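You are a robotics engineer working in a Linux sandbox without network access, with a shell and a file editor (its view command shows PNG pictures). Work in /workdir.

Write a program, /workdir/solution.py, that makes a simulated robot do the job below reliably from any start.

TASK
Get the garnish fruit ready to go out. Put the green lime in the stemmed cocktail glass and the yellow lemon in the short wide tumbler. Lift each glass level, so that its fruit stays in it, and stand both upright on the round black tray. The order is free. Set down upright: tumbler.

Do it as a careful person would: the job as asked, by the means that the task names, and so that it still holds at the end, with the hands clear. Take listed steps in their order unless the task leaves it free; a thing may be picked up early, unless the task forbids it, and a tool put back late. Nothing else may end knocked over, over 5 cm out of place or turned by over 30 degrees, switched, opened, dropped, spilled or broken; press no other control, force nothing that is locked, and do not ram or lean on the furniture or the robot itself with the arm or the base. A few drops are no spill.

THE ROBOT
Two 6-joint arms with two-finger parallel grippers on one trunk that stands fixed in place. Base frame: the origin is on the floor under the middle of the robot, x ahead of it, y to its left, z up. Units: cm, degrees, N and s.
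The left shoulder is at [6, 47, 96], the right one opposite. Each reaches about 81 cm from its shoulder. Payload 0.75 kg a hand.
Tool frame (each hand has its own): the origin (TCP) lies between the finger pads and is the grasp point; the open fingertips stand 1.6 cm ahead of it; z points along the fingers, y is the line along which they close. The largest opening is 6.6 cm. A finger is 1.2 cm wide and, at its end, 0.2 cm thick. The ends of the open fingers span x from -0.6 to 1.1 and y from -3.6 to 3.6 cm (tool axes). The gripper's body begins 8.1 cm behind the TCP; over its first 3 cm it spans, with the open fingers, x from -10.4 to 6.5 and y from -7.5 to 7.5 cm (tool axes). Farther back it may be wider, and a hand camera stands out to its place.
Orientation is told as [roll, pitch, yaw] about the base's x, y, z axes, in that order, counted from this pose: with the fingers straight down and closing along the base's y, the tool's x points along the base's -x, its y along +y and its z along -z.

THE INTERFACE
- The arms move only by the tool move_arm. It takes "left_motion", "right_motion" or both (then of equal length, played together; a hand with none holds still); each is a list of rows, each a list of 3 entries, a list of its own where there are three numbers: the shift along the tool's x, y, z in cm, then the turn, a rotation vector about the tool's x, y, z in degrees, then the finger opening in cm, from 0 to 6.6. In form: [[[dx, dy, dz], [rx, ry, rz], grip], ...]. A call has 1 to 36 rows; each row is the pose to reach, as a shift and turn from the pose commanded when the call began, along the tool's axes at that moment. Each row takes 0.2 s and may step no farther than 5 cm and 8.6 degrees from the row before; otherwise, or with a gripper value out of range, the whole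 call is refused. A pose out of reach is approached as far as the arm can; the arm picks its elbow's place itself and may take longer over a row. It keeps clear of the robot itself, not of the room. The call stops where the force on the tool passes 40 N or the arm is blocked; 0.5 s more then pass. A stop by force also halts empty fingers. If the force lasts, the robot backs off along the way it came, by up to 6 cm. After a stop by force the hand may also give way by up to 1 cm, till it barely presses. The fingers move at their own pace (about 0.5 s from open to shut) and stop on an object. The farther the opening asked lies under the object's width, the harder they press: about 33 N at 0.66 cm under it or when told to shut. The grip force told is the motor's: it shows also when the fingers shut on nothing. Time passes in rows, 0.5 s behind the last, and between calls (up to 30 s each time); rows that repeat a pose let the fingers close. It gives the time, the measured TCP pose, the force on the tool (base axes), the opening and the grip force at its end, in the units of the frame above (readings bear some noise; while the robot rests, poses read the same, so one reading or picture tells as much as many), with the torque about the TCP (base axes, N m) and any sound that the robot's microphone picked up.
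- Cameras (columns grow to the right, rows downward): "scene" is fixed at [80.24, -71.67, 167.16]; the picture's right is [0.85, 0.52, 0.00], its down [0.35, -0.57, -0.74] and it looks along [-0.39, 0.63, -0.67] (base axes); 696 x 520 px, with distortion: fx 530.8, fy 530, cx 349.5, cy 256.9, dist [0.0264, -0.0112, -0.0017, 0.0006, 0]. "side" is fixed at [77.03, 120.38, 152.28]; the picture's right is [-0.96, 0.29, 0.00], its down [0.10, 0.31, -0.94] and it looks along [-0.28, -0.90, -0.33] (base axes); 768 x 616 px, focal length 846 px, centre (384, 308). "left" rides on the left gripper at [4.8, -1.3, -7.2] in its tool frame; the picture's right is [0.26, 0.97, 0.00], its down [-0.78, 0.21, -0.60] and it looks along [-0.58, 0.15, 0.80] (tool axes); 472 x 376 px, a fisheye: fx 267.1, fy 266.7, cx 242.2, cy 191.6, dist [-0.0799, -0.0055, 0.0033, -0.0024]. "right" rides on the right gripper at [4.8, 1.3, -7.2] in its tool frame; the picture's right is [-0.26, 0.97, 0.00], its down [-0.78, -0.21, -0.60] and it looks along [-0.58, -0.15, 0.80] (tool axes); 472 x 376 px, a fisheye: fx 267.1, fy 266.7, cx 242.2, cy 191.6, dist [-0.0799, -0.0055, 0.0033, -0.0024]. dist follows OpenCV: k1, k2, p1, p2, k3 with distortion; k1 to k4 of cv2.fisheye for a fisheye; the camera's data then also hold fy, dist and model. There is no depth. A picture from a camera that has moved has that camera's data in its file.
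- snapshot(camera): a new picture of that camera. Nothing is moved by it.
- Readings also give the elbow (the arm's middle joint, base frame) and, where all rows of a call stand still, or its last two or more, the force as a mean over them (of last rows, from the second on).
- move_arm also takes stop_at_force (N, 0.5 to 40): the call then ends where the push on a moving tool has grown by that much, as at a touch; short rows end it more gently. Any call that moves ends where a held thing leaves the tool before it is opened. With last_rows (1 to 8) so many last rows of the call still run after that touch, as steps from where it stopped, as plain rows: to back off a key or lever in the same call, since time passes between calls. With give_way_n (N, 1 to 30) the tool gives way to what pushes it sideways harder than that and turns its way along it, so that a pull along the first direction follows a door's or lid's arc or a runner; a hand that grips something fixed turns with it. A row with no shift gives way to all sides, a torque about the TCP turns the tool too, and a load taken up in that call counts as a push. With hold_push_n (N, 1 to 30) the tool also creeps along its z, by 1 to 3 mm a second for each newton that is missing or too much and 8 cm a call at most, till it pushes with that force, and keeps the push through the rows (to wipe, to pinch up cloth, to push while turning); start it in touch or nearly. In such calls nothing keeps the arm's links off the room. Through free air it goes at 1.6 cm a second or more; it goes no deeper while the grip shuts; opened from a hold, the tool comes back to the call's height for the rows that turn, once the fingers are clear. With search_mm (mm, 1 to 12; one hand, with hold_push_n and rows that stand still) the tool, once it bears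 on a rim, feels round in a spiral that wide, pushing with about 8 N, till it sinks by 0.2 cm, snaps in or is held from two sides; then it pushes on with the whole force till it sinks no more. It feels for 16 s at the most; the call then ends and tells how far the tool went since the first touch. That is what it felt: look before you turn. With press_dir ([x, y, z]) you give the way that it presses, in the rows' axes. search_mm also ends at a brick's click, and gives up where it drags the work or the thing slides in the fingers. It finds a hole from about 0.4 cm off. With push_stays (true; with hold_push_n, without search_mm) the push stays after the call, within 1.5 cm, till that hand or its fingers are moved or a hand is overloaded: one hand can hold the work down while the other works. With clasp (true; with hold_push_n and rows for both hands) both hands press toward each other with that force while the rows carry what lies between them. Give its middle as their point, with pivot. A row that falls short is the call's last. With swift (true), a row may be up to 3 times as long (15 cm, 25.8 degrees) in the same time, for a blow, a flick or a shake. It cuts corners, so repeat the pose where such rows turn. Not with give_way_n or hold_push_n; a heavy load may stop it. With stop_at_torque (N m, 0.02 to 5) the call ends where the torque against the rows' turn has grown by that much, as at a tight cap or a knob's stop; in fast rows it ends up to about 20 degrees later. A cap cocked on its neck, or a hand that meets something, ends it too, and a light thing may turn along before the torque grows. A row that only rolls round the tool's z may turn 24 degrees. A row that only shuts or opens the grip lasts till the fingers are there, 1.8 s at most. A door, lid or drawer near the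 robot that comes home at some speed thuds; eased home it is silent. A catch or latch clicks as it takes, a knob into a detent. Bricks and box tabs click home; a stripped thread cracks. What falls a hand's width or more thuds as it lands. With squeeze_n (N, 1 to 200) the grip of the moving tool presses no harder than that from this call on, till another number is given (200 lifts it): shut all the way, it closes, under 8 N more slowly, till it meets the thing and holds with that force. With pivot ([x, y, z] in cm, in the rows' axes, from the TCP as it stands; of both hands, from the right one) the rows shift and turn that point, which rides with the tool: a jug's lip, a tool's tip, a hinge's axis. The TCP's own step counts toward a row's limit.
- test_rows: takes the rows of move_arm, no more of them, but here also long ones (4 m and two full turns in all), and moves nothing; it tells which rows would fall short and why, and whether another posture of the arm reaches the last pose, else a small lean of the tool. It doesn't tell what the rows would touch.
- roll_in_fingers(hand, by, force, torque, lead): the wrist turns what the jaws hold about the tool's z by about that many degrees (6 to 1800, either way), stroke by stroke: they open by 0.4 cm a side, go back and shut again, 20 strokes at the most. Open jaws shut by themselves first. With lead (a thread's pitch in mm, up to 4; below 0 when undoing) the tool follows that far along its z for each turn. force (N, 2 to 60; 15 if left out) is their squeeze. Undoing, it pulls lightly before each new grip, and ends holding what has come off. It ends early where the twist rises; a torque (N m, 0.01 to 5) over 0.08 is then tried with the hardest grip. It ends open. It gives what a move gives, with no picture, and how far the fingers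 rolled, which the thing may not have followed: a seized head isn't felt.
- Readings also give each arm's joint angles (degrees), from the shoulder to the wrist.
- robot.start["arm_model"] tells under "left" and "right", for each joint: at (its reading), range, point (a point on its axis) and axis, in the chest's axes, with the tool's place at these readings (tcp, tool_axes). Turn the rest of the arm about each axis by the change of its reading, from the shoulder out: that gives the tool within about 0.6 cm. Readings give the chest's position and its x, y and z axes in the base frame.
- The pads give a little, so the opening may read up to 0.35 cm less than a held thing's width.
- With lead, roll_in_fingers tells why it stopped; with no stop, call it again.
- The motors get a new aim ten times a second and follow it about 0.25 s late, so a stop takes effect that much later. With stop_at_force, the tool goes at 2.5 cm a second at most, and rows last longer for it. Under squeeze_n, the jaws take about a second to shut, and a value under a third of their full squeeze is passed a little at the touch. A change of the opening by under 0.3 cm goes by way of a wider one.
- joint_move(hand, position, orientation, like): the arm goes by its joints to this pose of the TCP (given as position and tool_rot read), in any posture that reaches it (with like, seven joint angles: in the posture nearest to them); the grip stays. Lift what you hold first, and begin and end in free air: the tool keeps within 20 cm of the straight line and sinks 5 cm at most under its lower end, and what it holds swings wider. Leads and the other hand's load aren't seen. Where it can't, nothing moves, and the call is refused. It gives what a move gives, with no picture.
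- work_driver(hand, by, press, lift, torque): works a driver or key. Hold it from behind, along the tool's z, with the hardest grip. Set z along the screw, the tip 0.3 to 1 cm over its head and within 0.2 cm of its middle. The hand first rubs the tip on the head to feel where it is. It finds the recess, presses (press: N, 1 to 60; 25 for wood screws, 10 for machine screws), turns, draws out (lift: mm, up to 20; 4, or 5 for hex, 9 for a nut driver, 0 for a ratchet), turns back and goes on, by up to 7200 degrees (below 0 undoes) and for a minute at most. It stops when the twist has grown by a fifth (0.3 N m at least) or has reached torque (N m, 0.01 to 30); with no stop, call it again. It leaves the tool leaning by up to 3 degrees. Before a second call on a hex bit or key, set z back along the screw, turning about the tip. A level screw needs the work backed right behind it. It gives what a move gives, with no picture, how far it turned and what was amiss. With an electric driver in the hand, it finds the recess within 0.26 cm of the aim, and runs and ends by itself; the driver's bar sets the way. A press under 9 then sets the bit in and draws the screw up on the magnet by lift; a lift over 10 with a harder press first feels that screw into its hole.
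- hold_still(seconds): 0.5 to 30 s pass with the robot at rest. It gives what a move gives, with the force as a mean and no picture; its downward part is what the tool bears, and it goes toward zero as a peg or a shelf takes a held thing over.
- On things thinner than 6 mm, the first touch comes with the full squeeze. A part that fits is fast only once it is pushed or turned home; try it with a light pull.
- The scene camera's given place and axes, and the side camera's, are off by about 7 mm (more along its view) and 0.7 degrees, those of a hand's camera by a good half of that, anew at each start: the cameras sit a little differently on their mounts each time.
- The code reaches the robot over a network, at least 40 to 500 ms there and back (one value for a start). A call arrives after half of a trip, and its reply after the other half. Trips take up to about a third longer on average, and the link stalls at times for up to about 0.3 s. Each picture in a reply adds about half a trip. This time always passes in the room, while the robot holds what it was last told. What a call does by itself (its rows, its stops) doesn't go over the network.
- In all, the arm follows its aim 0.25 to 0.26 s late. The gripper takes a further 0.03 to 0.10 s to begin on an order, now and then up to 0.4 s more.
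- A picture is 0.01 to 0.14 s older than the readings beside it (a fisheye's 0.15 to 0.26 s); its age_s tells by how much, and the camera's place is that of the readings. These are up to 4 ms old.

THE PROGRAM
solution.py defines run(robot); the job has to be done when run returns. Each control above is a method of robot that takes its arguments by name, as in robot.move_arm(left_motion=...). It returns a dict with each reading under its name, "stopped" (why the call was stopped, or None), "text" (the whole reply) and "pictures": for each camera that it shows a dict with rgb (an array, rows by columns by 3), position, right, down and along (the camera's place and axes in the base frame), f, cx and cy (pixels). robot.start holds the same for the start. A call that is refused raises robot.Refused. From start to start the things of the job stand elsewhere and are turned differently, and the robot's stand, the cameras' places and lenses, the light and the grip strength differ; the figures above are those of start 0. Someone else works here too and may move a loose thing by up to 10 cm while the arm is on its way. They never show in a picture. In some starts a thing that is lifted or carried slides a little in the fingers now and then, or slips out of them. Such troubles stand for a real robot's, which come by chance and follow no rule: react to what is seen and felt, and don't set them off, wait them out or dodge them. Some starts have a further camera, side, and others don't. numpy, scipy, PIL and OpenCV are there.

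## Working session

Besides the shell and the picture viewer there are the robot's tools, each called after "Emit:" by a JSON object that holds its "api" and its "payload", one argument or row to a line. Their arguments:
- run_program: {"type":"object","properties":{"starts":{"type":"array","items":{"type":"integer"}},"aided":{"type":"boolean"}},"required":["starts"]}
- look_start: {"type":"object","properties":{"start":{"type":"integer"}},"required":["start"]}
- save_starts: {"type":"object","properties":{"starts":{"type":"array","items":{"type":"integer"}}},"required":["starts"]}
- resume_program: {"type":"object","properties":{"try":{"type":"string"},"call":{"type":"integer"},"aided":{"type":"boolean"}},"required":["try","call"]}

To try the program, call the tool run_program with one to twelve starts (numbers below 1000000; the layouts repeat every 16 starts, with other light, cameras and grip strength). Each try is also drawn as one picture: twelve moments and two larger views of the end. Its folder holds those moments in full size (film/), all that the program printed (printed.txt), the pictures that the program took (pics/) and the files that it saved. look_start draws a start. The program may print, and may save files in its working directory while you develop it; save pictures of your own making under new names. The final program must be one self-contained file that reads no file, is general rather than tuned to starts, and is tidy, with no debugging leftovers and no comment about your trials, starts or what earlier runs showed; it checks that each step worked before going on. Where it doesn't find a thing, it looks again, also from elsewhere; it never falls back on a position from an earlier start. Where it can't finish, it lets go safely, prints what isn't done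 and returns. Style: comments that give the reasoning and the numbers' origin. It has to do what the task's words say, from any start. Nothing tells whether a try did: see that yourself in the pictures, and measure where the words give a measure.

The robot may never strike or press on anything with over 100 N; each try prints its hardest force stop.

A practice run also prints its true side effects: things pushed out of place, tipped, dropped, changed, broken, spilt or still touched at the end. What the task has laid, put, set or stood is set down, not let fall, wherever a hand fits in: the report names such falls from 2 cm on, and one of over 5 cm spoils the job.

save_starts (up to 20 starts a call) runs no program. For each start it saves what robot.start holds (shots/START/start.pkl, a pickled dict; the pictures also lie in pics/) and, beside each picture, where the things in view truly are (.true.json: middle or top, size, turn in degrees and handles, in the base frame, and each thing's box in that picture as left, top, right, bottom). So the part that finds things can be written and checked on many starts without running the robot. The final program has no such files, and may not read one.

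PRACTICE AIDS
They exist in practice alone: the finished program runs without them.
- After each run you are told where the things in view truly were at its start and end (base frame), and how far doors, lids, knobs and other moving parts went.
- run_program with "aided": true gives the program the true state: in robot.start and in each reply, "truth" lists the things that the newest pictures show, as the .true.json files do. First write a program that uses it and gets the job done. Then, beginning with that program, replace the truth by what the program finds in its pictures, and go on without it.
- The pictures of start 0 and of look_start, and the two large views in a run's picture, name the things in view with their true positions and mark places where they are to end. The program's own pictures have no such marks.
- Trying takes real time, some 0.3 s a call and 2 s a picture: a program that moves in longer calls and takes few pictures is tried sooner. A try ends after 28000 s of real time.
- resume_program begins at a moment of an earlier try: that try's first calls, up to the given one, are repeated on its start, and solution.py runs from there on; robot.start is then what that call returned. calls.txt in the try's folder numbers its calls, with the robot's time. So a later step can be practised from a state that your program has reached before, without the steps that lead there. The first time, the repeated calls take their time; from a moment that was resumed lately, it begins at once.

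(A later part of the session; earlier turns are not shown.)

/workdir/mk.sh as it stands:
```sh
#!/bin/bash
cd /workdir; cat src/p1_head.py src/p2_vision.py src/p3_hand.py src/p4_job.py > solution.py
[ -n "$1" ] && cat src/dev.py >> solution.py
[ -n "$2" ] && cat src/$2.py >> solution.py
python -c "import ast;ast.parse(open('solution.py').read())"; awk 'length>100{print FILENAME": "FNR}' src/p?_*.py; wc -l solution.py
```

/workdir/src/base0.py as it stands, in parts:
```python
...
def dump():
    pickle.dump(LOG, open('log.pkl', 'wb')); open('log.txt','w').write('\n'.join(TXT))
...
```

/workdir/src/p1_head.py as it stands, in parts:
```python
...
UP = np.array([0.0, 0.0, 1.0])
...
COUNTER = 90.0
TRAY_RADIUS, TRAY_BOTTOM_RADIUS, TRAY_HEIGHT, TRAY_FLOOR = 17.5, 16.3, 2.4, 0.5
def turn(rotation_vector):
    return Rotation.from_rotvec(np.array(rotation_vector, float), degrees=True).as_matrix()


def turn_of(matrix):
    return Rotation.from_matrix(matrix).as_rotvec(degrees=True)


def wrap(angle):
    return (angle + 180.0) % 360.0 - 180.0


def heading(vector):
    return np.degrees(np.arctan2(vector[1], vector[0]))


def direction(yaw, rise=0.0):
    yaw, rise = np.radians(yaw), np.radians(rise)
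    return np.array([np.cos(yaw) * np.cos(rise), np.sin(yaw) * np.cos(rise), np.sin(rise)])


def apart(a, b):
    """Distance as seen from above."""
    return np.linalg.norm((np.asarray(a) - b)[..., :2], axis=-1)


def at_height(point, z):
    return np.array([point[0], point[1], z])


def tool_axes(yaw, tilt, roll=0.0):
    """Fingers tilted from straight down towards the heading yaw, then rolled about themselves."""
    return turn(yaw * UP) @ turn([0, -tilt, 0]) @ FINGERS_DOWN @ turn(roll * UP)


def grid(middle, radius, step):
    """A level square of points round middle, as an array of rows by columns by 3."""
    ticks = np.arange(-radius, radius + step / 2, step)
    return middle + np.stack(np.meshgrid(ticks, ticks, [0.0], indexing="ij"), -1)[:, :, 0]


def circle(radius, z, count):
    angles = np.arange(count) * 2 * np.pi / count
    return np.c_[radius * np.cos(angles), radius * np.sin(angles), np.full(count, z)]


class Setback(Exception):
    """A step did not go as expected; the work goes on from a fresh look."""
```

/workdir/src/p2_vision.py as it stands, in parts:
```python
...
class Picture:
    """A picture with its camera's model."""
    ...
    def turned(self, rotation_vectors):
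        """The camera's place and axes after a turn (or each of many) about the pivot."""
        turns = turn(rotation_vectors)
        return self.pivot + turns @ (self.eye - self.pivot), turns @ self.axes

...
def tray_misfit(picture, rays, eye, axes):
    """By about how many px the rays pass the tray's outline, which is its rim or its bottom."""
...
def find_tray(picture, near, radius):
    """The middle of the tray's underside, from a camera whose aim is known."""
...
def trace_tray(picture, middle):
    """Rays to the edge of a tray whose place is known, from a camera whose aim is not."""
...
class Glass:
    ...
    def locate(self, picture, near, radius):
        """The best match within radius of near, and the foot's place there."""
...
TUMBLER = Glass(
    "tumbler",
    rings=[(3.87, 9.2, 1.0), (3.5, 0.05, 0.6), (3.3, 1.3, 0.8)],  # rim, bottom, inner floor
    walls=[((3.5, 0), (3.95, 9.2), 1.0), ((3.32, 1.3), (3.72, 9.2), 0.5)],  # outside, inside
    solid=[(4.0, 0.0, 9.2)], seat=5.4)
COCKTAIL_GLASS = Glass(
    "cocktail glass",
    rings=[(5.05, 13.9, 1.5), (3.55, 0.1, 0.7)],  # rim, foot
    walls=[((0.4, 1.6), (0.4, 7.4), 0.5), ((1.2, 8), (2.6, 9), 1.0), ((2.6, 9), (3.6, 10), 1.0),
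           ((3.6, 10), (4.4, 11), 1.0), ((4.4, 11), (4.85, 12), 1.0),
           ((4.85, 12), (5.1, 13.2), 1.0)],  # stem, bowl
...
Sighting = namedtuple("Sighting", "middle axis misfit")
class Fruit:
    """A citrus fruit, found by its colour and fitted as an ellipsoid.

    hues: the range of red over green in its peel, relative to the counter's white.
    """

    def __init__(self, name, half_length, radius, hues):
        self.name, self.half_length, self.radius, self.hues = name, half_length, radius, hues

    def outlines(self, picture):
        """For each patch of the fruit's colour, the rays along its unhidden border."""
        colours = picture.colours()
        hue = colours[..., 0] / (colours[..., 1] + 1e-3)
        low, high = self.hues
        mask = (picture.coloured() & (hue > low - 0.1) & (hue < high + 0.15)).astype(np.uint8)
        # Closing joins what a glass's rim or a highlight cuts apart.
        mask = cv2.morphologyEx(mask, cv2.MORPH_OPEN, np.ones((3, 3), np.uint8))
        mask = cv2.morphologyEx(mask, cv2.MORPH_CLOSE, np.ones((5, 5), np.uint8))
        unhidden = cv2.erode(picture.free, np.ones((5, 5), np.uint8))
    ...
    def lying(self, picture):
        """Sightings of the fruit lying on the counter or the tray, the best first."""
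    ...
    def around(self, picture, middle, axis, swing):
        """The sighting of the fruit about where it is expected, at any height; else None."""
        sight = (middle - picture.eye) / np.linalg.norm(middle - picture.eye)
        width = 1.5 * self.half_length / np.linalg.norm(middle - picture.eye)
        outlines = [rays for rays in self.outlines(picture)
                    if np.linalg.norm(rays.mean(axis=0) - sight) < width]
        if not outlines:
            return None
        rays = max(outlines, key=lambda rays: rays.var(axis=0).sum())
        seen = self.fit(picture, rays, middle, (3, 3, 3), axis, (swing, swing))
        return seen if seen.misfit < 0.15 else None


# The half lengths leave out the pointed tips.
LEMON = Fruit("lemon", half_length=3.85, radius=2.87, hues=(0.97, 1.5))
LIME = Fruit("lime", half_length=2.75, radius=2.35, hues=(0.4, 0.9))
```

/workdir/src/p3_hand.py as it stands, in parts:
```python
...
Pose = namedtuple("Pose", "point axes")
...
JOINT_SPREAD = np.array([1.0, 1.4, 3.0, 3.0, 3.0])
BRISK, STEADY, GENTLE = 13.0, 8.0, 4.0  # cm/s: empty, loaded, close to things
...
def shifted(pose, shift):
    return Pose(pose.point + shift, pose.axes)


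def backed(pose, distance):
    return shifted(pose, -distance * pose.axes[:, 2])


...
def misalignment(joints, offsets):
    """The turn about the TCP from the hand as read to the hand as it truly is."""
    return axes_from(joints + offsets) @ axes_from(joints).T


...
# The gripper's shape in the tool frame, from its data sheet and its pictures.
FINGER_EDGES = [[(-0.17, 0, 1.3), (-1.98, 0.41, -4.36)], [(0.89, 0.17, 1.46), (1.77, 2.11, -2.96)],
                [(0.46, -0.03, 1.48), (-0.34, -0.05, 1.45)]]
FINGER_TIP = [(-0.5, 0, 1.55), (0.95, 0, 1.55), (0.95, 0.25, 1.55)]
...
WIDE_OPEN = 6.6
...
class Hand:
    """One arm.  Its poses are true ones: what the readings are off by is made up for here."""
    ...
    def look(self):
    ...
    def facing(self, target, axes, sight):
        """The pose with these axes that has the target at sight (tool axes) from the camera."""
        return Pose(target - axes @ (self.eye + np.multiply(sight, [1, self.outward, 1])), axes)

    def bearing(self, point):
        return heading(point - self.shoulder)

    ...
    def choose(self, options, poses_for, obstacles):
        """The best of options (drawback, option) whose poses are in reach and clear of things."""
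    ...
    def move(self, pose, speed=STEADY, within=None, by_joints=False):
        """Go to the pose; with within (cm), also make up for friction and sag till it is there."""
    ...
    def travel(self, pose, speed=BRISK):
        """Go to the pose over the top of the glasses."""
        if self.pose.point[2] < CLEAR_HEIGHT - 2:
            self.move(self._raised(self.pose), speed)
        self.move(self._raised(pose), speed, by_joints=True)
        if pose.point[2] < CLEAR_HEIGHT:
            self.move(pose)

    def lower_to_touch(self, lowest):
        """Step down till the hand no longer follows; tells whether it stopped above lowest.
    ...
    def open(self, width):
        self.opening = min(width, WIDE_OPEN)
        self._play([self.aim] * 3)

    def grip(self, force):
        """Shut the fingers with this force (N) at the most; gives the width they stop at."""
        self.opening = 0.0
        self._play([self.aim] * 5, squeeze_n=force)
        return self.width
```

```bash
cd /workdir && python - <<'E'
s=open('/workdir/src/p3_hand.py').read()
s=s.replace('''FINGER_EDGES = [[(-0.17, 0, 1.3), (-1.98, 0.41, -4.36)], [(0.89, 0.17, 1.46), (1.77, 2.11, -2.96)],
                [(0.46, -0.03, 1.48), (-0.34, -0.05, 1.45)]]''','''FINGER_EDGES = [[(-0.17, 0, 1.1), (-1.98, 0.41, -4.56)], [(0.89, 0.17, 1.26), (1.77, 2.11, -3.16)],
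                [(0.46, -0.03, 1.28), (-0.34, -0.05, 1.25)]]''')
open('/workdir/src/p3_hand.py','w').write(s)
s=open('/workdir/src/p2_vision.py').read()
s=s.replace('''    hues: the range of red over green in its peel, relative to the counter's white.
    """

    def __init__(self, name, half_length, radius, hues):
        self.name, self.half_length, self.radius, self.hues = name, half_length, radius, hues
''','''    hues: the range of red over green in its peel, relative to the counter's white.
    end_first: whether it fits into its glass only standing on end.
    """

    def __init__(self, name, half_length, radius, hues, end_first):
        self.name, self.half_length, self.radius = name, half_length, radius
        self.hues, self.end_first = hues, end_first
''')
s=s.replace('''hues=(0.97, 1.5))''','''hues=(0.97, 1.5), end_first=True)''').replace('''hues=(0.4, 0.9))''','''hues=(0.4, 0.9), end_first=False)''')
s=s.replace('''        return seen if seen.misfit < 0.15 else None
''','''        return seen if seen.misfit < 0.15 else None

    def shows_at(self, picture, point, within):
        """Whether a patch of about the fruit's size lies in line with the point.

        Seen through glass the outline is bent, so its shape is not asked for.
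        """
        offset = point - picture.eye
        distance = np.linalg.norm(offset)
        for rays in self.outlines(picture):
            size = np.sqrt(rays.var(axis=0).sum()) * distance / self.radius
            if np.linalg.norm(np.cross(rays.mean(axis=0), offset)) < within and 0.55 < size < 1.5:
                return True
        return False
''')
open('/workdir/src/p2_vision.py','w').write(s)
E
cat > src/p4_job.py <<'E'

# ---------------------------------------------------------------------------- the job

PAIRS = [(LEMON, TUMBLER), (LIME, COCKTAIL_GLASS)]  # the tall glass last: it tips more easily
WORK_RADIUS = 52.0  # the job's things stand this near the tray; farther off are the bar's own
GLASS_MATCH = 0.3  # the least match that counts as a glass in a hand's picture
FRUIT_SQUEEZE, FULL_SQUEEZE = 15, 200  # N
LIFT = 4.3  # a glass's foot clears the tray's rim by 2 cm and has not far to fall

# Where a thing is put in a hand camera's view (tool axes): the fingers leave the top free.
AHEAD = np.array([-0.2, 0.05, 0.98])
BESIDE_FRUIT = np.array([-0.12, 0.4, 0.91])


def fit_offsets(hands, views, tray):
    """The tray's place and each hand's joint offsets that fit all views of the tray at once."""
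    def unpack(state):
        middle = tray + [2 * state[0], 2 * state[1], 0]  # the scene camera is good to some 2 cm
        offsets = dict(zip(hands, state[2:12].reshape(2, 5) * JOINT_SPREAD))
        # What the offsets leave over, anew in each view: a shift and a turn.
        slacks = state[12:].reshape(-1, 6) * [0.3, 0.3, 0.3, 0.4, 0.4, 0.4]
        return middle, offsets, slacks

    def errors(state):
        middle, offsets, slacks = unpack(state)
        parts = [state]
        for (hand, joints, picture, rays), slack in zip(views, slacks):
            eye, axes = picture.turned(turn_of(misalignment(joints, offsets[hand])) + slack[3:])
            misfit = tray_misfit(picture, rays, eye + slack[:3] - middle, axes)
            parts.append(0.5 * misfit)  # neighbouring points err alike, so each counts for less
        return np.concatenate(parts)

    return unpack(least_squares(errors, np.zeros(12 + 6 * len(views)), max_nfev=30).x)[:2]


class Job:
    def __init__(self, robot):
        self.robot = robot
        self.hands = [Hand(robot, side) for side in ("left", "right")]
        self.scene_shift = np.zeros(3)
        self.tray = np.array([50.0, 0.0, COUNTER])  # where to look first: ahead, between the arms
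        self.places = {}  # where each thing was last seen

    # ------------------------------------------------------------------------ looking

    def overview(self, camera="scene"):
        picture = Picture(self.robot.snapshot(camera=camera)["pictures"][camera])
        if camera == "scene":
            picture.eye = picture.pivot = picture.eye + self.scene_shift
        return picture

    def calibrate(self):
        """Look at the level tray in three wrist postures a hand, to learn how the hands point."""
        seen = find_tray(self.overview(), self.tray, 30)
        views = []
        for hand in self.hands:
            towards = direction(hand.bearing(seen))
            beside = [min(seen[0], 42), seen[1] + 28 * hand.outward]
            for point in (hand.home.point, at_height(beside, COUNTER + 23),
                          at_height(hand.shoulder + 32 * towards, COUNTER + 29)):
                tilt = np.degrees(np.arctan2(apart(seen, point), point[2] - COUNTER)) - 20
                hand.travel(Pose(point, tool_axes(heading(seen - point), tilt)))
                picture = hand.look()
                views.append((hand, hand.joints, picture, trace_tray(picture, seen)))
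            hand.travel(hand.home)
        if apart(find_tray(self.overview(), seen, 12), seen) > 0.7:
            raise Setback("the tray moved meanwhile")
        self.tray, offsets = fit_offsets(self.hands, views, seen)
        self.scene_shift = self.tray - seen
        for hand in self.hands:
            hand.offsets = offsets[hand]

    def on_tray(self, place):
        return apart(place, self.tray) < TRAY_BOTTOM_RADIUS - 2

    def ground(self, place):
        return at_height(place, COUNTER + TRAY_FLOOR * self.on_tray(place))

    def obstacles(self, but=None):
        """The counter, the tray's rim and the glasses, as upright cylinders."""
        cylinders = [(0, 0, 1000, 0, COUNTER)]
        cylinders += [(x, y, 0.4, 0, z)
                      for x, y, z in self.tray + circle(TRAY_RADIUS - 0.3, TRAY_HEIGHT, 90)]
        for _, glass in PAIRS:
            if glass in self.places and glass is not but:
                x, y, z = self.places[glass]
                cylinders += [(x, y, r, z + bottom, z + top) for r, bottom, top in glass.solid]
        return np.array(cylinders, float)

    def look_at(self, hand, target, distance):
        """Bring the empty hand's camera to that distance from the target, and take a picture."""
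        options = [(abs(tilt - 35) / 20,
                    hand.facing(target, tool_axes(hand.bearing(target), tilt), distance * AHEAD))
                   for tilt in range(-10, 61, 5)]
        pose = hand.choose(options, lambda pose: [pose], self.obstacles())
        hand.opening = WIDE_OPEN
        hand.travel(pose)
        return hand.look()

    def find_glass(self, hand, glass):
        """Take a close look at the likeliest places; gives the picture that shows the glass."""
        places = grid(self.tray, WORK_RADIUS, 0.5)
        places = places[np.abs(places[:, 0, 0] - self.tray[0]) < 30]  # the counter's depth
        matches = glass.matches(self.overview(), places)
        if glass in self.places:
            matches += 0.2 * sum(apart(places, self.places[glass]) < near for near in (2, 12))
        matches[apart(places, self.tray) > WORK_RADIUS] = -1
        matches[apart(places, hand.shoulder) > 75] = -1
        for _ in range(4):
            guess = self.ground(places.reshape(-1, 3)[matches.argmax()])
            picture = self.look_at(hand, guess + glass.height / 2 * UP, 25)
            match, foot = glass.locate(picture, guess, 11)
            if match > GLASS_MATCH:
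                self.places[glass] = self.ground(foot)
                return picture
            matches[apart(places, guess) < 8] = -1
        raise Setback(f"the {glass.name} is not to be seen")

    def sight_glass(self, hand, glass, pose_for):
        """Look at the glass from close by, following it if it is not where it was."""
        for _ in range(4):
            expected = self.places[glass]
            hand.travel(pose_for(expected), STEADY)
            picture = hand.look()
            match, foot = glass.locate(picture, expected, 11)
            if match < GLASS_MATCH:  # out of this narrow view: the scene camera tells where to
                foot = glass.locate(self.overview(), expected, 12)[1]
            self.places[glass] = self.ground(foot)
            if match >= GLASS_MATCH and apart(foot, expected) < 1.5:
                return picture
        raise Setback(f"the {glass.name} is not to be seen from close by")

    def find_fruit(self, hand, fruit):
        """The fruit as the fixed cameras see it, or else the hand, going over the counter."""
        def pictures():
            for camera in ("scene", "side"):
                if camera in self.robot.start["pictures"]:
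                    yield self.overview(camera)
            for searcher in [hand] if hand else self.hands:
                for x, y in ((-4, 28), (12, 28), (4, 43), (0, 8)):
                    yield self.look_at(searcher, self.tray + [x, y * searcher.outward, 0], 32)
                searcher.travel(searcher.home)

        for picture in pictures():
            for seen in fruit.lying(picture):
                if apart(seen.middle, self.tray) < WORK_RADIUS:
                    return seen
        raise Setback(f"the {fruit.name} is not to be seen")

    # ------------------------------------------------------------------------ the fruit

    @staticmethod
    def fruit_grasp(fruit, seen, yaw, tilt, lean):
        """Fingers across the fruit, tilted along its axis, which points roughly towards yaw."""
        yaw += wrap(2 * (heading(seen.axis) - yaw)) / 2
        axes = turn(lean * direction(yaw)) @ tool_axes(yaw, tilt)
        # Held behind its middle, a fruit reaches deeper into the glass before the fingers meet it.
        middle = seen.middle + 1.2 * fruit.end_first * direction(yaw)
        return backed(Pose(middle, axes), 0.8)  # the pads' middle lies ahead of the TCP

    def pick(self, hand, fruit):
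        """Close in on the fruit by stages, looking at each; gives the pose it was gripped in."""
        seen = self.find_fruit(hand, fruit)
        # Gripped at a slant, camera uppermost, a fruit stands on end when the hand tilts forward.
        best, tilts = (-40, range(-50, -19, 5)) if fruit.end_first else (0, range(-30, 31, 15))
        stages = []
        for _ in range(12):
            seen = seen._replace(middle=self.ground(seen.middle) + fruit.radius * UP)
            if not stages:
                stages = [14, 7, 3.5, 0]
                options = [(abs(tilt - best) / 10 + abs(lean) / 8,
                            (heading(seen.axis) + flip, tilt, lean))
                           for flip, tilt, lean in product((0, 180), tilts, range(-24, 25, 8))]
                way = hand.choose(
                    options, lambda way: [backed(self.fruit_grasp(fruit, seen, *way), distance)
                                          for distance in stages], self.obstacles())
                hand.opening = WIDE_OPEN
                hand.travel(backed(self.fruit_grasp(fruit, seen, *way), stages.pop(0)))
            else:
                hand.move(backed(self.fruit_grasp(fruit, seen, *way), stages.pop(0)), within=0.25)
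                if not stages:
                    return hand.pose
            expected = seen.middle
            sightings = fruit.lying(hand.look()) or [self.find_fruit(hand, fruit)]
            seen = min(sightings, key=lambda sighting: apart(sighting.middle, expected))
            if apart(seen.middle, expected) > 1 + stages[0] / 3:
                stages = []
        raise Setback(f"the {fruit.name} does not lie still")

    @staticmethod
    def in_hand(hand, fruit, picture, held):
        """How the fruit sits in the fingers now (tool frame), given how it sat before."""
        point, axes = hand.pose
        seen = fruit.around(picture, point + axes @ held.middle, axes @ held.axis, 20)
        if seen is None or hand.width < fruit.radius:
            raise Setback(f"the {fruit.name} is not in the hand")
        return Sighting((seen.middle - point) @ axes, seen.axis @ axes, seen.misfit)

    def insert(self, hand, fruit, glass, held):
        """Lower the held fruit into the glass till it, or the fingers, come to rest."""
        over = glass.height + fruit.half_length + 1.8
        # On end, the fruit is 1.2 cm below the rim when the fingers meet that.
        rest = glass.height - 1.2 if fruit.end_first else glass.seat

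        def holding(foot, height):
            return Pose(foot + height * UP - axes @ held.middle, axes)

        def peeking(foot):
            pose = hand.facing(foot + (glass.height - 2) * UP, peek_axes, 20 * BESIDE_FRUIT)
            return shifted(pose, max(0, holding(foot, over).point[2] - pose.point[2]) * UP)

        def poses_for(axes):
            return [Pose(foot + height * UP - axes @ held.middle, axes) for height in (over, rest)]

        def options():
            for swing, tilt in product(range(-30, 31, 10), range(25, 76, 3)):
                axes = tool_axes(hand.bearing(foot) + swing, tilt)
                slant = np.degrees(np.arccos(min(1, abs(axes[2] @ held.axis))))
                yield abs(swing) / 40 + (slant if fruit.end_first else tilt - 25) / 10, axes

        foot = self.places[glass]
        axes = hand.choose(options(), poses_for, self.obstacles(but=glass))
        peek_axes = axes @ turn([0, -10 * fruit.end_first, 0])
        held = self.in_hand(hand, fruit, self.sight_glass(hand, glass, peeking), held)
        foot = self.places[glass]
        self.overview()
        axes = hand.choose(options(), poses_for, self.obstacles(but=glass))
        hand.move(holding(foot, over), within=0.3)
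        picture = hand.look()
        held = self.in_hand(hand, fruit, picture, held)
        glass.locate(picture, foot, 3)
        glass.locate(self.overview(), foot, 12)
        hand.move(holding(foot, over - 2.5), GENTLE, within=0.2)
        glass.locate(hand.look(), foot, 3)
        hand.move(holding(foot, rest + 1), GENTLE)
        if not hand.lower_to_touch(holding(foot, rest - 1.7).point[2]):
            raise Setback(f"the {fruit.name} did not meet the {glass.name}")
        if hand.pose.point[2] > holding(foot, rest + 1.8).point[2]:
            raise Setback(f"the {fruit.name} does not go into the {glass.name}")
        hand.open(hand.width + 0.8)  # any wider and the fingers would push the glass
        hand.move(shifted(hand.pose, 6 * UP), GENTLE)

    def fill(self, hand, fruit, glass):
        grasp = self.pick(hand, fruit)
        if not 1.5 * fruit.radius < hand.grip(FRUIT_SQUEEZE) < 2.4 * fruit.radius:
            hand.open(WIDE_OPEN)
            raise Setback(f"the fingers missed the {fruit.name}")
        along = np.cross(grasp.axes[:, 1], UP) @ grasp.axes
        along /= np.linalg.norm(along)
        held = Sighting(0.8 * UP - 1.2 * fruit.end_first * along, along, 0)
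        try:
            self.insert(hand, fruit, glass, held)
        except Setback:
            if hand.opening == 0 and hand.width > fruit.radius:  # lay it back where it was
                hand.travel(shifted(grasp, 1.5 * UP), STEADY)
                hand.lower_to_touch(grasp.point[2] - 0.5)
                hand.open(WIDE_OPEN)
            raise

    # ------------------------------------------------------------------------ the glasses

    def spot_for(self, hand, glass):
        """A place well inside the tray's rim, near this hand and apart from the other glass."""
        spots = self.tray + circle(8.0, TRAY_FLOOR, 72)
        cost = apart(spots, hand.shoulder) - 0.5 * hand.outward * spots[:, 1]
        for _, other in PAIRS:
            if other is not glass and other in self.places:
                cost += 20 * np.maximum(0, 14 - apart(spots, self.places[other]))
        return spots[cost.argmin()]

    @staticmethod
    def wall_grasp(hand, foot, swing, tilt, side):
        """The tumbler's wall between the fingertips, which reach 2.7 cm below the rim."""
        yaw = hand.bearing(foot) + swing
        axes = turn(-3 * side * direction(yaw)) @ tool_axes(yaw, tilt)  # the wall leans by 3
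        wall = foot + 3.75 * direction(yaw + 90 * side) + (TUMBLER.height - 1.35) * UP
        ahead = 1.35 / np.cos(np.radians(tilt)) - 1.6
        return Pose(wall + axes @ [-0.4, 0, ahead], axes)

    @staticmethod
    def stem_grasp(hand, foot, swing):
        """The stem between the pads: steeper, the fingers meet the bowl; flatter, the camera
        meets the tray's rim."""
        yaw = hand.bearing(foot) + swing
        return Pose(foot + 5.2 * UP - 0.3 * direction(yaw), tool_axes(yaw, 62))

    def carry(self, hand, fruit, glass, grasp_at):
        """Lift the gripped glass, take it level over the tray's rim and stand it down."""
        self.tray = find_tray(self.overview(), self.tray, 12)
        spot = self.spot_for(hand, glass)
        start, end = hand.pose, grasp_at(spot)
        hand.look()
        try:
            hand.move(shifted(start, LIFT * UP), GENTLE, within=0.5)
            hand.look()
            hand.move(shifted(end, (LIFT + 0.4) * UP), STEADY)
            hand.look()
            self.places[glass] = spot
            hand.move(shifted(end, 2 * UP), GENTLE)
        finally:
            if hand.width > 0.15:
                hand.lower_to_touch(start.point[2] - 1)

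    def serve_tumbler(self, hand, fruit, glass):
        def poses_for(way):
            return [shifted(self.wall_grasp(hand, place, *way), rise * UP)
                    for place in (self.places[glass], self.spot_for(hand, glass))
                    for rise in (0, LIFT + 1)]

        def viewing(foot):
            axes = self.wall_grasp(hand, foot, *way).axes
            return hand.facing(foot + 6 * UP, axes, 18 * AHEAD)

        options = [(abs(swing) / 30 + (tilt - 15) / 8 + (side != hand.outward), (swing, tilt, side))
                   for swing, tilt, side in product((-30, 0, 30), range(15, 56, 4), (-1, 1))]
        way = hand.choose(options, poses_for, self.obstacles(but=glass))
        self.sight_glass(hand, glass, viewing)
        way = hand.choose(options, poses_for, self.obstacles(but=glass))
        foot = self.places[glass]
        grasp = self.wall_grasp(hand, foot, *way)
        hand.opening = 2.4
        hand.move(shifted(grasp, 4 * UP), within=0.3)
        picture = hand.look()
        glass.locate(picture, foot, 3)
        if not fruit.shows_at(picture, foot + glass.seat * UP, 3):
            raise Setback(f"the {glass.name} has moved")
        hand.move(shifted(grasp, 1.8 * UP), GENTLE, within=0.25)
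        hand.open(1.5)  # the inner finger has to pass the fruit
        hand.move(grasp, GENTLE, within=0.3)
        try:
            if not 0.15 < hand.grip(FULL_SQUEEZE) < 1.4:
                raise Setback(f"the fingers missed the {glass.name}")
            self.carry(hand, fruit, glass, lambda spot: self.wall_grasp(hand, spot, *way))
        finally:
            hand.open(1.5)
            hand.move(shifted(hand.pose, 7 * UP), GENTLE)

    def serve_cocktail_glass(self, hand, fruit, glass):
        def poses_for(swing):
            return [backed(self.stem_grasp(hand, place, swing), distance)
                    for place in (self.places[glass], self.spot_for(hand, glass))
                    for distance in (0, 6, 12)]

        # Straight from the shoulder the wrist would be stretched out, and lose a way to turn.
        options = [(abs(swing - 25 * hand.outward) / 20, swing) for swing in range(-60, 61, 5)]
        swing = hand.choose(options, poses_for, self.obstacles(but=glass))
        self.sight_glass(hand, glass, lambda foot: backed(self.stem_grasp(hand, foot, swing), 12))
        try:
            hand.move(backed(self.stem_grasp(hand, self.places[glass], swing), 7))
            match, foot = glass.locate(hand.look(), self.places[glass], 3)
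            if match < GLASS_MATCH or apart(foot, self.places[glass]) > 1.5:
                raise Setback(f"the {glass.name} has moved")
            hand.move(backed(self.stem_grasp(hand, self.ground(foot), swing), 3.5), GENTLE, within=0.3)
            glass.locate(hand.look(), self.places[glass], 3)
            hand.move(self.stem_grasp(hand, self.ground(foot), swing), GENTLE, within=0.2)
            glass.locate(hand.look(), self.places[glass], 3)
            if not 0.3 < hand.grip(FULL_SQUEEZE) < 1.6:
                raise Setback(f"the fingers missed the {glass.name}")
            self.carry(hand, fruit, glass, lambda spot: self.stem_grasp(hand, spot, swing))
        finally:
            hand.open(WIDE_OPEN)
            hand.move(backed(hand.pose, 12), GENTLE)

    # ------------------------------------------------------------------------ the whole

    def advance(self, hand, fruit, glass):
        """Look, and do the next step that is missing; tells whether none was."""
        self.tray = find_tray(self.overview(), self.tray, 12)
        picture = self.find_glass(hand, glass)
        if not fruit.shows_at(picture, self.places[glass] + glass.seat * UP, 2.5):
            self.fill(hand, fruit, glass)
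        elif not self.on_tray(self.places[glass]):
            serve = self.serve_tumbler if glass is TUMBLER else self.serve_cocktail_glass
            serve(hand, fruit, glass)
        else:
            return True
        return False

    def finish(self, fruit, glass):
        place = self.find_fruit(None, fruit).middle
        hand = min(self.hands, key=lambda hand: apart(hand.shoulder, place))
        done = False
        for _ in range(8):
            try:
                done = self.advance(hand, fruit, glass)
                if done:
                    break
            except Setback as setback:
                print(f"Looking again: {setback}.")
        hand.travel(hand.home)
        return done


def run(robot):
    job = Job(robot)
    job.calibrate()
    for fruit, glass in PAIRS:
        if not job.finish(fruit, glass):
            print(f"Not done: the {glass.name} with the {fruit.name} in it is not on the tray.")
E
cat > src/dev.py <<'E'


# ======================= development logging (not in the final program)
import pickle, sys, traceback, copy
np.set_printoptions(suppress=True, precision=2, linewidth=200)
_T, _TXT, _PICS, _CALLS = {}, [], [], [0, 0.0]
def _log(*a): _TXT.append('%3d %5.1f ' % tuple(_CALLS) + ' '.join(str(x) for x in a))
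def _take(r):
    for t in r.get('truth') or []:
        _T[t['name']] = t
def _true(name): return np.array(_T[name]['centre']) if name in _T else np.zeros(3)
def _where():
    f = sys._getframe(2); out = []
    while f:
        if isinstance(f.f_locals.get('self'), Job) or f.f_code.co_name == 'in_hand': out.append(f.f_code.co_name)
        f = f.f_back
    return '/'.join(out[:2][::-1])
class _Proxy:
    def __init__(s, robot): s.r, s.start, s.Refused, s.last = robot, robot.start, robot.Refused, {}; _take(robot.start)
    def changes(s):
        out = []
        for n in ('lemon', 'lime', 'tumbler', 'cocktail glass', 'round tray'):
            if n in _T:
                v = (*_T[n]['centre'], _T[n]['tilt'])
                if n not in s.last or np.abs(np.subtract(v, s.last[n]) * [1, 1, 1, .1]).max() > .15: out.append('%s%s' % (n[:4], list(v))); s.last[n] = v
        return ' '.join(out)
    def snapshot(s, camera):
        r = s.r.snapshot(camera=camera); _CALLS[0] += 1; _take(r)
        c = s.changes()
        if c: _log('  snap', c)
        return r
    def move_arm(s, **k):
        r = s.r.move_arm(**k); _CALLS[0] += 1; _CALLS[1] = r['time_s']; _take(r)
        side = 'left' if 'left_motion' in k else 'right'; aim = sys._getframe(1).f_locals['aims'][-1]; p = np.array(r[side + '_position'])
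        _log(side[0], _where(), sys._getframe(2).f_code.co_name.replace('_drive', ''), len(k[side + '_motion']), p.round(1), 'e', (p - aim.point).round(1), 'F%d' % np.linalg.norm(r[side + '_wrist_force']), 'w', r[side + '_width'],
             'q', np.array(r[side + '_joint angles'][4:]).round().astype(int), s.changes(), r['stopped'] or '', *[l for l in r['text'].split('\n') if 'heard' in l or 'out of reach' in l])
        return r
def _keep(picture):
    if not hasattr(picture, 'n'):
        picture.n = len(_PICS)
        d = {k: v for k, v in picture.__dict__.items() if k not in ('_colours', '_edges')}
        d['rgb'] = d['rgb'].astype(np.uint8); d['free'] = d['free'].astype(np.uint8); d['truth'] = dict(_T); d['uses'] = []; d['where'] = _where(); d['call'] = _CALLS[0]
        _PICS.append(d)
    return picture.n
def _wrap(cls, name, after):
    f = getattr(cls, name)
    def g(*a, **k):
        r = f(*a, **k); after(r, *a, **k); return r
    setattr(cls, name, g)
def _looked(r, hand): r.hand = (*hand.pose, hand.width, hand.joints, hand.side); _keep(r)
_wrap(Hand, 'look', _looked)
_wrap(Job, 'overview', lambda r, *a: _keep(r))
def _located(r, g, p, near, radius):
    _PICS[_keep(p)]['uses'].append(('glass', g.name, near, radius, r))
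    _log('   P%d' % p.n, 'hand' if p.fisheye else 'SCENE', g.name, '%.2f' % r[0], 'err', r[1] - _true(g.name) + g.height / 2 * UP)
_wrap(Glass, 'locate', _located)
def _fruit(r, f, p, *a):
    S = r if isinstance(r, list) else [r] if r else []
    _PICS[_keep(p)]['uses'].append(('fruit', f.name, a, [tuple(s) for s in S]))
    t = _T.get(f.name, {})
    _log('   P%d' % p.n, 'hand' if p.fisheye else 'SCENE', f.name, *['err %s yaw %.0f rise %.0f/%s mis %.3f' % (s.middle - _true(f.name), wrap(2 * (heading(s.axis) - t.get('yaw', 0))) / 2, np.degrees(np.arcsin(abs(s.axis[2]))), t.get('tilt'), s.misfit) for s in S])
_wrap(Fruit, 'lying', _fruit); _wrap(Fruit, 'around', _fruit)
_wrap(Fruit, 'shows_at', lambda r, f, p, *a: _log('   P%d' % _keep(p), f.name, 'shows', r))
_wrap(Job, 'calibrate', lambda r, j: _log('CAL tray err', j.tray - _true('round tray'), 'shift', j.scene_shift, [h.offsets for h in j.hands]))
_print = print
def print(*a): _print('%.0fs' % _CALLS[1], *a); _log('PRINT', *a)
_run = run
def run(robot):
    try: _run(_Proxy(robot))
    except Exception: _print(traceback.format_exc()[-900:])
    finally:
        open('log.txt', 'w').write('\n'.join(_TXT) + '\n'); pickle.dump(_PICS, open('log.pkl', 'wb'))
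E
./mk.sh dev
```

```text
src/p4_job.py: 353
1244 solution.py
```

Emit:
{"api": "run_program", "payload": {
  "starts": [1],
  "aided": true
}}

```text
start 1: the program ran to its end; ended at 729 s after 402 calls; force stops 0; side effects: none; picture: runs/006_start1/film.png
truly, at the start (base frame, cm): lime middle [46.0, -32.0, 92.3], turned -112.0 degrees; cocktail glass middle [56.9, -26.2, 97.0], turned -164.0 degrees; lemon middle [37.4, 28.9, 92.8], turned -125.0 degrees; tumbler middle [62.1, 28.0, 94.6], turned -86.0 degrees; round tray middle [48.2, 3.6, 91.2], turned -87.0 degrees; sponge middle [42.0, -61.0, 91.6]; plastic cup middle [45.0, 71.0, 94.4], turned -90.0 degrees; plastic cup middle [56.0, 71.0, 94.4], turned 10.0 degrees; plastic cup middle [41.0, 81.0, 94.4], turned 60.0 degrees
truly, at the end (base frame, cm): lime middle [42.0, -2.9, 102.1], turned -134.0 degrees; cocktail glass middle [41.8, -3.2, 97.4], turned -135.0 degrees; lemon middle [42.8, 9.7, 94.6], turned 127.0 degrees; tumbler middle [42.8, 9.7, 95.0], turned -106.0 degrees; round tray middle [48.2, 3.6, 91.2], turned -87.0 degrees; sponge middle [42.0, -61.0, 91.6]; plastic cup middle [45.0, 71.0, 94.4], turned -90.0 degrees; plastic cup middle [56.0, 71.0, 94.4], turned 10.0 degrees; plastic cup middle [41.0, 81.0, 94.4], turned 60.0 degrees
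truly, parts that move: lane two send button slides from 0 (shut) to 2 (open) mm: -0 at the start, -0 to -0 on the way, -0 at the end; lane three send button slides from 0 (shut) to 2 (open) mm: -0 at the start, -0 to -0 on the way, -0 at the end; lane five send button slides from 0 (shut) to 2 (open) mm: -0 at the start, -0 to -0 on the way, -0 at the end; lane four send button slides from 0 (shut) to 2 (open) mm: -0 at the start, -0 to -0 on the way, -0 at the end; lane one send button slides from 0 (shut) to 2 (open) mm: -0 at the start, -0 to -0 on the way, -0 at the end; lane six send button slides from 0 (shut) to 2 (open) mm: -0 at the start, -0 to -0 on the way, -0 at the end
131s Looking again: the tumbler is not to be seen from close by.
233s Looking again: the tumbler is not to be seen from close by.
333s Looking again: the tumbler is not to be seen from close by.
436s Looking again: the tumbler is not to be seen from close by.
657s Looking again: the right hand finds no way to get there.
```

```bash
cd /workdir && sed -n 1,105p runs/006_start1/log.txt | cut -c1-150 | tr -s ' '
```

```text
 1 0.0 snap lemo[37.4, 28.9, 92.8, 0] lime[46.0, -32.0, 92.3, 0] tumb[62.1, 28.0, 94.6, 0] cock[56.9, -26.2, 97.0, 0] roun[48.2, 3.6, 91.2, 0]
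 2 5.6 l calibrate 19 [ 30.2 47.3 115.6] e [ 0.2 0.2 -0.2] F14 w 6.6 q [ 42 105 -92] 
 4 9.2 l calibrate 10 [ 41.7 30.5 112.8] e [-0.3 0.1 -0.2] F17 w 6.6 q [ 28 85 -67] 
 6 12.7 l calibrate 9 [ 28.1 23.2 118.5] e [ 0.2 -0.4 -0.5] F17 w 6.6 q [-1 86 0] 
 8 16.9 l calibrate 13 [ 30.5 46.9 115.7] e [ 0.4 -0.1 -0.1] F14 w 6.6 q [ 0 109 0] 
 9 21.9 r calibrate 20 [ 30.2 -47.3 115.6] e [ 0.2 -0.3 -0.2] F13 w 6.6 q [ 44 106 -94] 
 11 26.0 r calibrate 12 [ 41.7 -25.9 112.8] e [-0.3 -0.3 -0.2] F17 w 6.6 q [ 27 82 -60] 
 13 29.3 r calibrate 8 [ 26.9 -22.2 118.6] e [ 0.3 0.4 -0.4] F15 w 6.6 q [-1 82 0] 
 15 33.8 r calibrate 14 [ 30. -47. 116.2] e [-0. -0. 0.4] F5 w 6.6 q [ 0 109 0] 
 16 33.8 CAL tray err [-1.88 -0.41 -1.2 ] shift [-1.41 0.82 0. ] [array([-0.56, 1.69, -0.61, -0.9 , 1.38]), array([ 0.99, 1.05, 1.01, -2.54, -
 17 33.8 P8 SCENE lemon err [-2.19 -0.05 0.49] yaw 3 rise 0/0 mis 0.033
 20 40.9 l find_glass/look_at 13 [ 51.3 30.6 109.2] e [-0.2 0.2 -0.3] F17 w 6.6 q [-2 55 4] 
 21 42.3 l find_glass/look_at 2 [ 51.6 30.4 108.7] e [0. 0. 0.4] F8 w 6.6 q [-2 52 4] 
 22 42.3 P11 hand tumbler 0.42 err [ 0.14 -0.23 -0.51]
 22 42.3 P11 lemon shows False
 23 42.3 P12 SCENE lemon
 24 42.3 P13 SCENE lemon err [-0.65 1.38 -0.01] yaw -59 rise 4/0 mis 0.022
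 25 49.4 l fill/pick 19 [ 38.7 28.6 108.4] e [ 0.4 -0.2 -0.5] F16 w 6.6 q [-17 60 -60] 
 26 54.2 l fill/pick 19 [ 26.1 30.6 109.4] e [ 0. -0.4 -0.2] F12 w 6.6 q [ -38 74 -110] 
 27 56.4 l fill/pick 5 [ 26. 31. 104.3] e [-0. -0. 0.1] F9 w 6.6 q [ -40 66 -103] 
 28 56.4 P14 hand lemon err [-0.08 -0.02 -0.32] yaw 3 rise 0/0 mis 0.012
 29 60.9 l fill/pick 14 [34. 23.7 98.7] e [-0.1 0.1 -0.1] F16 w 6.6 q [-36 90 -55] 
 30 60.9 P15 hand lemon err [ 0.06 -0.02 0.01] yaw -4 rise 2/0 mis 0.017
 31 63.4 l fill/pick 4 [35. 25.7 95.4] e [ 0.1 -0.1 -0.7] F17 w 6.6 q [-39 81 -57] 
 32 64.7 l fill/pick 2 [35. 25.8 95.9] e [ 0.1 -0.1 -1. ] F12 w 6.6 q [-39 81 -58] 
 33 66.1 l fill/pick 2 [35. 25.9 96.1] e [ 0. 0. -1.1] F9 w 6.6 q [-39 81 -58] 
 34 66.1 P16 hand lemon err [ 0.08 -0.18 0.02] yaw -4 rise 1/0 mis 0.015
 35 68.5 l fill/pick 4 [36.5 27.2 94. ] e [ 0.1 -0.2 0.5] F7 w 6.6 q [-41 75 -56] 
 36 69.9 l fill/pick 2 [36.4 27.4 93.4] e [ 0.1 -0.2 0.4] F7 w 6.6 q [-41 74 -55] 
 37 72.7 l advance/fill grip 5 [36.5 27.5 93.3] e [ 0.1 -0.1 0.3] F6 w 5.42 q [-41 74 -55] 
 38 76.0 l insert/sight_glass 12 [ 36.6 27.1 108. ] e [ 0.1 -0.4 -1.5] F10 w 5.42 q [-40 98 -74] lemo[37.5, 28.4, 107.6, 2] 
 39 83.2 l insert/sight_glass 31 [ 52.5 23.3 109.7] e [-0.1 -0.1 0.2] F5 w 5.42 q [-34 22 40] lemo[52.9, 22.8, 107.9, 101] 
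 40 84.8 l insert/sight_glass 3 [ 52.7 23.3 106.9] e [ 0. -0.1 0.3] F6 w 5.42 q [-44 18 51] lemo[53.0, 22.9, 105.1, 101] 
 41 84.8 P17 hand tumbler 0.28 err [ 0.74 0.37 -0.2 ]
 42 84.8 P18 SCENE tumbler 0.45 err [-1.42 -0.24 -0.03]
 43 87.9 l insert/sight_glass 3 [ 52.8 23.3 107.8] e [ 0.1 0. -1.7] F11 w 5.42 q [-35 22 41] lemo[53.0, 22.9, 106.1, 99] 
 44 89.2 l insert/sight_glass 2 [ 51.6 23.1 108. ] e [ 0.6 -0.2 -1.5] F17 w 5.42 q [-37 22 43] lemo[51.9, 22.7, 106.3, 99] 
 45 90.8 l insert/sight_glass 3 [ 51.2 23.4 106.3] e [ 0.2 0. -0.3] F9 w 5.42 q [-46 19 53] lemo[51.5, 22.9, 104.5, 100] 
 46 90.8 P19 hand tumbler 0.30 err [ 0.97 0.43 -0.19]
 47 93.2 l insert/sight_glass 3 [ 51.4 23.2 107.6] e [ 0.1 -0.1 -2. ] F10 w 5.42 q [-35 23 41] lemo[51.6, 22.9, 105.8, 98] 
 48 94.7 l insert/sight_glass 3 [ 53.2 24.2 109. ] e [-0.2 0.2 -0.5] F17 w 5.42 q [-30 22 34] lemo[53.5, 23.8, 107.2, 100] 
 49 96.3 l insert/sight_glass 3 [ 53.5 24.2 106.9] e [0. 0.2 0.4] F7 w 5.42 q [-40 18 46] lemo[53.8, 23.8, 105.2, 101] 
 50 96.3 P20 hand tumbler 0.26 err [ 0.56 0.41 -0.13]
 51 96.3 snap lemo[53.9, 23.8, 105.0, 101]
 51 96.3 P21 SCENE tumbler 0.30 err [-1.48 -0.53 -0.06]
 52 99.4 l insert/sight_glass 3 [ 53.6 24.2 107.6] e [ 0.1 0. -1.8] F10 w 5.42 q [-31 22 36] lemo[53.9, 23.8, 105.9, 99] 
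 53 101.0 l insert/sight_glass 3 [ 51.5 23. 108. ] e [ 0.5 -0. -1.5] F19 w 5.42 q [-38 23 44] lemo[51.8, 22.6, 106.2, 99] 
 54 102.6 l insert/sight_glass 3 [ 51.2 23.2 106.4] e [ 0.2 0.1 -0.1] F6 w 5.42 q [-48 19 55] lemo[51.5, 22.8, 104.6, 101] 
 55 102.6 P22 hand tumbler 0.29 err [ 0.95 0.41 -0.23]
 56 102.6 P23 SCENE tumbler 0.57 err [-1.3 -0.44 -0.08]
 57 105.7 l advance/fill 3 [ 51.3 23.2 107.5] e [ 0.1 0.1 -2. ] F10 w 5.42 q [-38 23 44] lemo[51.5, 22.8, 105.7, 98] 
 58 112.7 l advance/fill 30 [ 36.4 27.4 109.2] e [-0. 0. -0.2] F13 w 5.42 q [-40 97 -74] lemo[37.3, 28.7, 108.8, 0] 
 59 115.8 l advance/fill 11 [36.5 27.3 95.2] e [ 0.1 -0.1 0.3] F7 w 5.42 q [-41 77 -57] lemo[37.4, 28.7, 94.8, 0] 
 60 117.2 l advance/fill 2 [36.5 27.3 95. ] e [ 0. -0.1 0.4] F7 w 5.42 q [-41 77 -57] lemo[37.4, 28.7, 94.5, 0] 
 61 118.6 l advance/fill 2 [36.5 27.3 94.5] e [ 0. -0.1 0.3] F7 w 5.42 q [-41 76 -56] lemo[37.4, 28.7, 94.1, 0] 
 62 120.0 l advance/fill 2 [36.5 27.3 94.2] e [ 0.1 -0.1 0.3] F6 w 5.42 q [-41 76 -56] lemo[37.4, 28.7, 93.7, 0] 
 63 121.4 l advance/fill 2 [36.5 27.3 93.8] e [ 0.1 -0.1 0.3] F7 w 5.42 q [-41 75 -56] lemo[37.4, 28.7, 93.4, 0] 
 64 122.8 l advance/fill 2 [36.5 27.3 93.5] e [ 0.1 -0.1 0.3] F6 w 5.42 q [-41 75 -55] lemo[37.4, 28.7, 93.0, 0] 
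 65 124.1 l advance/fill 2 [36.6 27.3 93.3] e [ 0.2 -0.1 0.5] F12 w 5.42 q [-42 74 -55] lemo[37.5, 28.7, 92.8, 0] 
 66 125.5 l advance/fill 2 [36.7 27.2 93.2] e [ 0.2 -0.1 0.8] F13 w 5.42 q [-42 74 -54] 
 67 126.9 l advance/fill 2 [36.8 27.2 93.1] e [ 0.3 -0.2 1. ] F14 w 5.36 q [-42 74 -54] lemo[37.7, 28.7, 92.9, 3] 
 68 128.3 l advance/fill 2 [36.9 27. 92.8] e [ 0.5 -0.3 1.1] F16 w 5.27 q [-43 73 -53] lemo[37.8, 28.5, 92.9, 7] 
 69 130.9 l advance/fill open 3 [36.9 27. 92.8] e [ 0.5 -0.3 1.1] F0 w 6.6 q [-43 73 -53] lemo[37.5, 28.8, 92.8, 0] 
 69 130.9 PRINT Looking again: the tumbler is not to be seen from close by.
 72 135.2 l find_glass/look_at 8 [ 37.1 26.7 108.1] e [ 0.2 -0.3 -1.4] F9 w 6.6 q [-41 96 -73] 
 73 142.1 l find_glass/look_at 29 [ 51.9 30.1 108.3] e [ 0.4 -0.3 -1.2] F20 w 6.6 q [-2 55 4] 
 74 143.5 l find_glass/look_at 2 [ 51.9 30.1 107.2] e [ 0.3 -0.3 -1.1] F19 w 6.6 q [-2 52 4] 
 75 143.5 P26 hand tumbler 0.44 err [-0. -0.33 -0.33]
 75 143.5 P26 lemon shows False
 76 143.5 P27 SCENE lemon
 77 143.5 P28 SCENE lemon err [-0.57 1.22 0.04] yaw -59 rise 3/0 mis 0.021
 78 147.4 l fill/pick 2 [ 51.8 30.2 109.2] e [-0.1 0.1 -0.3] F17 w 6.6 q [-2 57 4] 
 79 152.3 l fill/pick 19 [ 39. 28.5 108.9] e [ 0.4 -0.3 -0.6] F15 w 6.6 q [-17 61 -60] 
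 80 157.1 l fill/pick 19 [ 26.4 30.8 109.4] e [ 0.1 -0.3 -0.1] F12 w 6.6 q [ -37 72 -113] 
 81 159.1 l fill/pick 5 [ 26.2 31. 104.4] e [-0.1 -0.1 0.2] F9 w 6.6 q [ -39 65 -107] 
 82 159.1 P29 hand lemon err [-0.08 0.03 -0.36] yaw 3 rise 0/0 mis 0.010
 83 163.6 l fill/pick 14 [33.8 23.7 98.7] e [-0.1 0. -0.1] F16 w 6.6 q [-37 89 -56] 
 84 163.6 P30 hand lemon err [ 0.07 -0.08 0.05] yaw -4 rise 2/0 mis 0.018
 85 166.1 l fill/pick 4 [35. 25.5 95.4] e [ 0.1 -0.2 -0.8] F18 w 6.6 q [-40 80 -58] 
 86 167.6 l fill/pick 3 [35.1 25.7 96. ] e [ 0.1 -0.2 -1. ] F11 w 6.6 q [-40 80 -59] 
 87 167.6 P31 hand lemon err [ 0.11 -0.18 0.04] yaw -4 rise 1/0 mis 0.015
 88 170.2 l fill/pick 4 [36.5 27.2 93.9] e [ 0. -0.1 0.5] F7 w 6.6 q [-42 74 -57] 
 89 171.6 l fill/pick 2 [36.5 27.4 93.5] e [ 0. -0.1 0.4] F8 w 6.6 q [-42 73 -57] 
 90 174.0 l advance/fill grip 5 [36.6 27.4 93.4] e [ 0.1 -0. 0.3] F5 w 5.42 q [-42 73 -57] 
 91 177.5 l insert/sight_glass 12 [ 36.7 27.2 108. ] e [ 0.1 -0.2 -1.5] F10 w 5.42 q [-40 95 -76] lemo[37.8, 28.5, 107.6, 2] 
 92 184.7 l insert/sight_glass 31 [ 52.4 23.2 109.6] e [-0.1 -0.1 0.1] F4 w 5.42 q [-34 22 40] lemo[52.9, 22.8, 107.8, 101] 
 93 186.2 l insert/sight_glass 3 [ 52.6 23.2 107. ] e [ 0.1 -0. 0.4] F6 w 5.42 q [-44 18 50] lemo[53.0, 22.8, 105.2, 101] 
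 94 186.2 P32 hand tumbler 0.29 err [ 0.65 0.37 -0.17]
 95 186.2 P33 SCENE tumbler 0.46 err [-1.44 -0.25 -0.03]
 96 189.3 l insert/sight_glass 3 [ 52.7 23.1 108.1] e [ 0.1 -0.1 -1.4] F11 w 5.42 q [-35 22 40] lemo[53.1, 22.7, 106.2, 99] 
 97 190.7 l insert/sight_glass 2 [ 51.6 23.2 108.1] e [ 0.5 -0.2 -1.4] F17 w 5.42 q [-36 22 42] lemo[51.9, 22.8, 106.3, 99] 
 98 192.3 l insert/sight_glass 3 [ 51.2 23.4 106.4] e [ 0.1 0.1 -0.2] F8 w 5.42 q [-47 18 53] lemo[51.6, 22.9, 104.5, 101] 
 99 192.3 P34 hand tumbler 0.30 err [ 0.91 0.42 -0.2 ]
100 194.6 l insert/sight_glass 3 [ 51.3 23.4 107.5] e [ 0.1 -0. -2. ] F10 w 5.42 q [-37 23 42] lemo[51.6, 23.0, 105.7, 98] 
101 196.3 l insert/sight_glass 3 [ 53.1 24.1 108.9] e [-0.3 0.1 -0.6] F16 w 5.42 q [-31 22 36] lemo[53.5, 23.7, 107.1, 100] 
102 197.8 l insert/sight_glass 3 [ 53.4 23.9 107. ] e [ 0. -0.1 0.4] F7 w 5.42 q [-39 17 45] lemo[53.9, 23.5, 105.2, 101] 
103 197.8 P35 hand tumbler 0.25 err [ 0.68 0.37 -0.26]
104 197.8 P36 SCENE tumbler 0.30 err [-1.46 -0.74 -0.07]
105 201.0 l insert/sight_glass 3 [ 53.5 23.9 107.8] e [ 0.1 0. -1.7] F11 w 5.42 q [-32 21 36] lemo[53.9, 23.5, 106.0, 99] 
106 202.5 l insert/sight_glass 3 [ 51.6 22.7 108. ] e [ 0.6 -0.2 -1.5] F19 w 5.42 q [-38 22 45] lemo[51.9, 22.2, 106.2, 99] 
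107 204.1 l insert/sight_glass 3 [ 51.2 23. 106.2] e [ 0.1 0.1 -0.3] F9 w 5.42 q [-48 19 55] lemo[51.5, 22.5, 104.4, 100] 
108 204.1 P37 hand tumbler 0.28 err [ 0.98 0.44 -0.18]
109 204.1 P38 SCENE tumbler 0.57 err [-1.3 -0.49 -0.07]
110 207.3 l advance/fill 3 [ 51.3 22.8 107.5] e [ 0.1 -0.1 -2. ] F11 w 5.42 q [-36 24 42] lemo[51.6, 22.4, 105.7, 98] 
111 214.5 l advance/fill 31 [ 36.4 27.4 109.3] e [-0.1 0. -0.2] F16 w 5.42 q [-40 96 -76] lemo[37.5, 28.7, 108.9, 1] 
```

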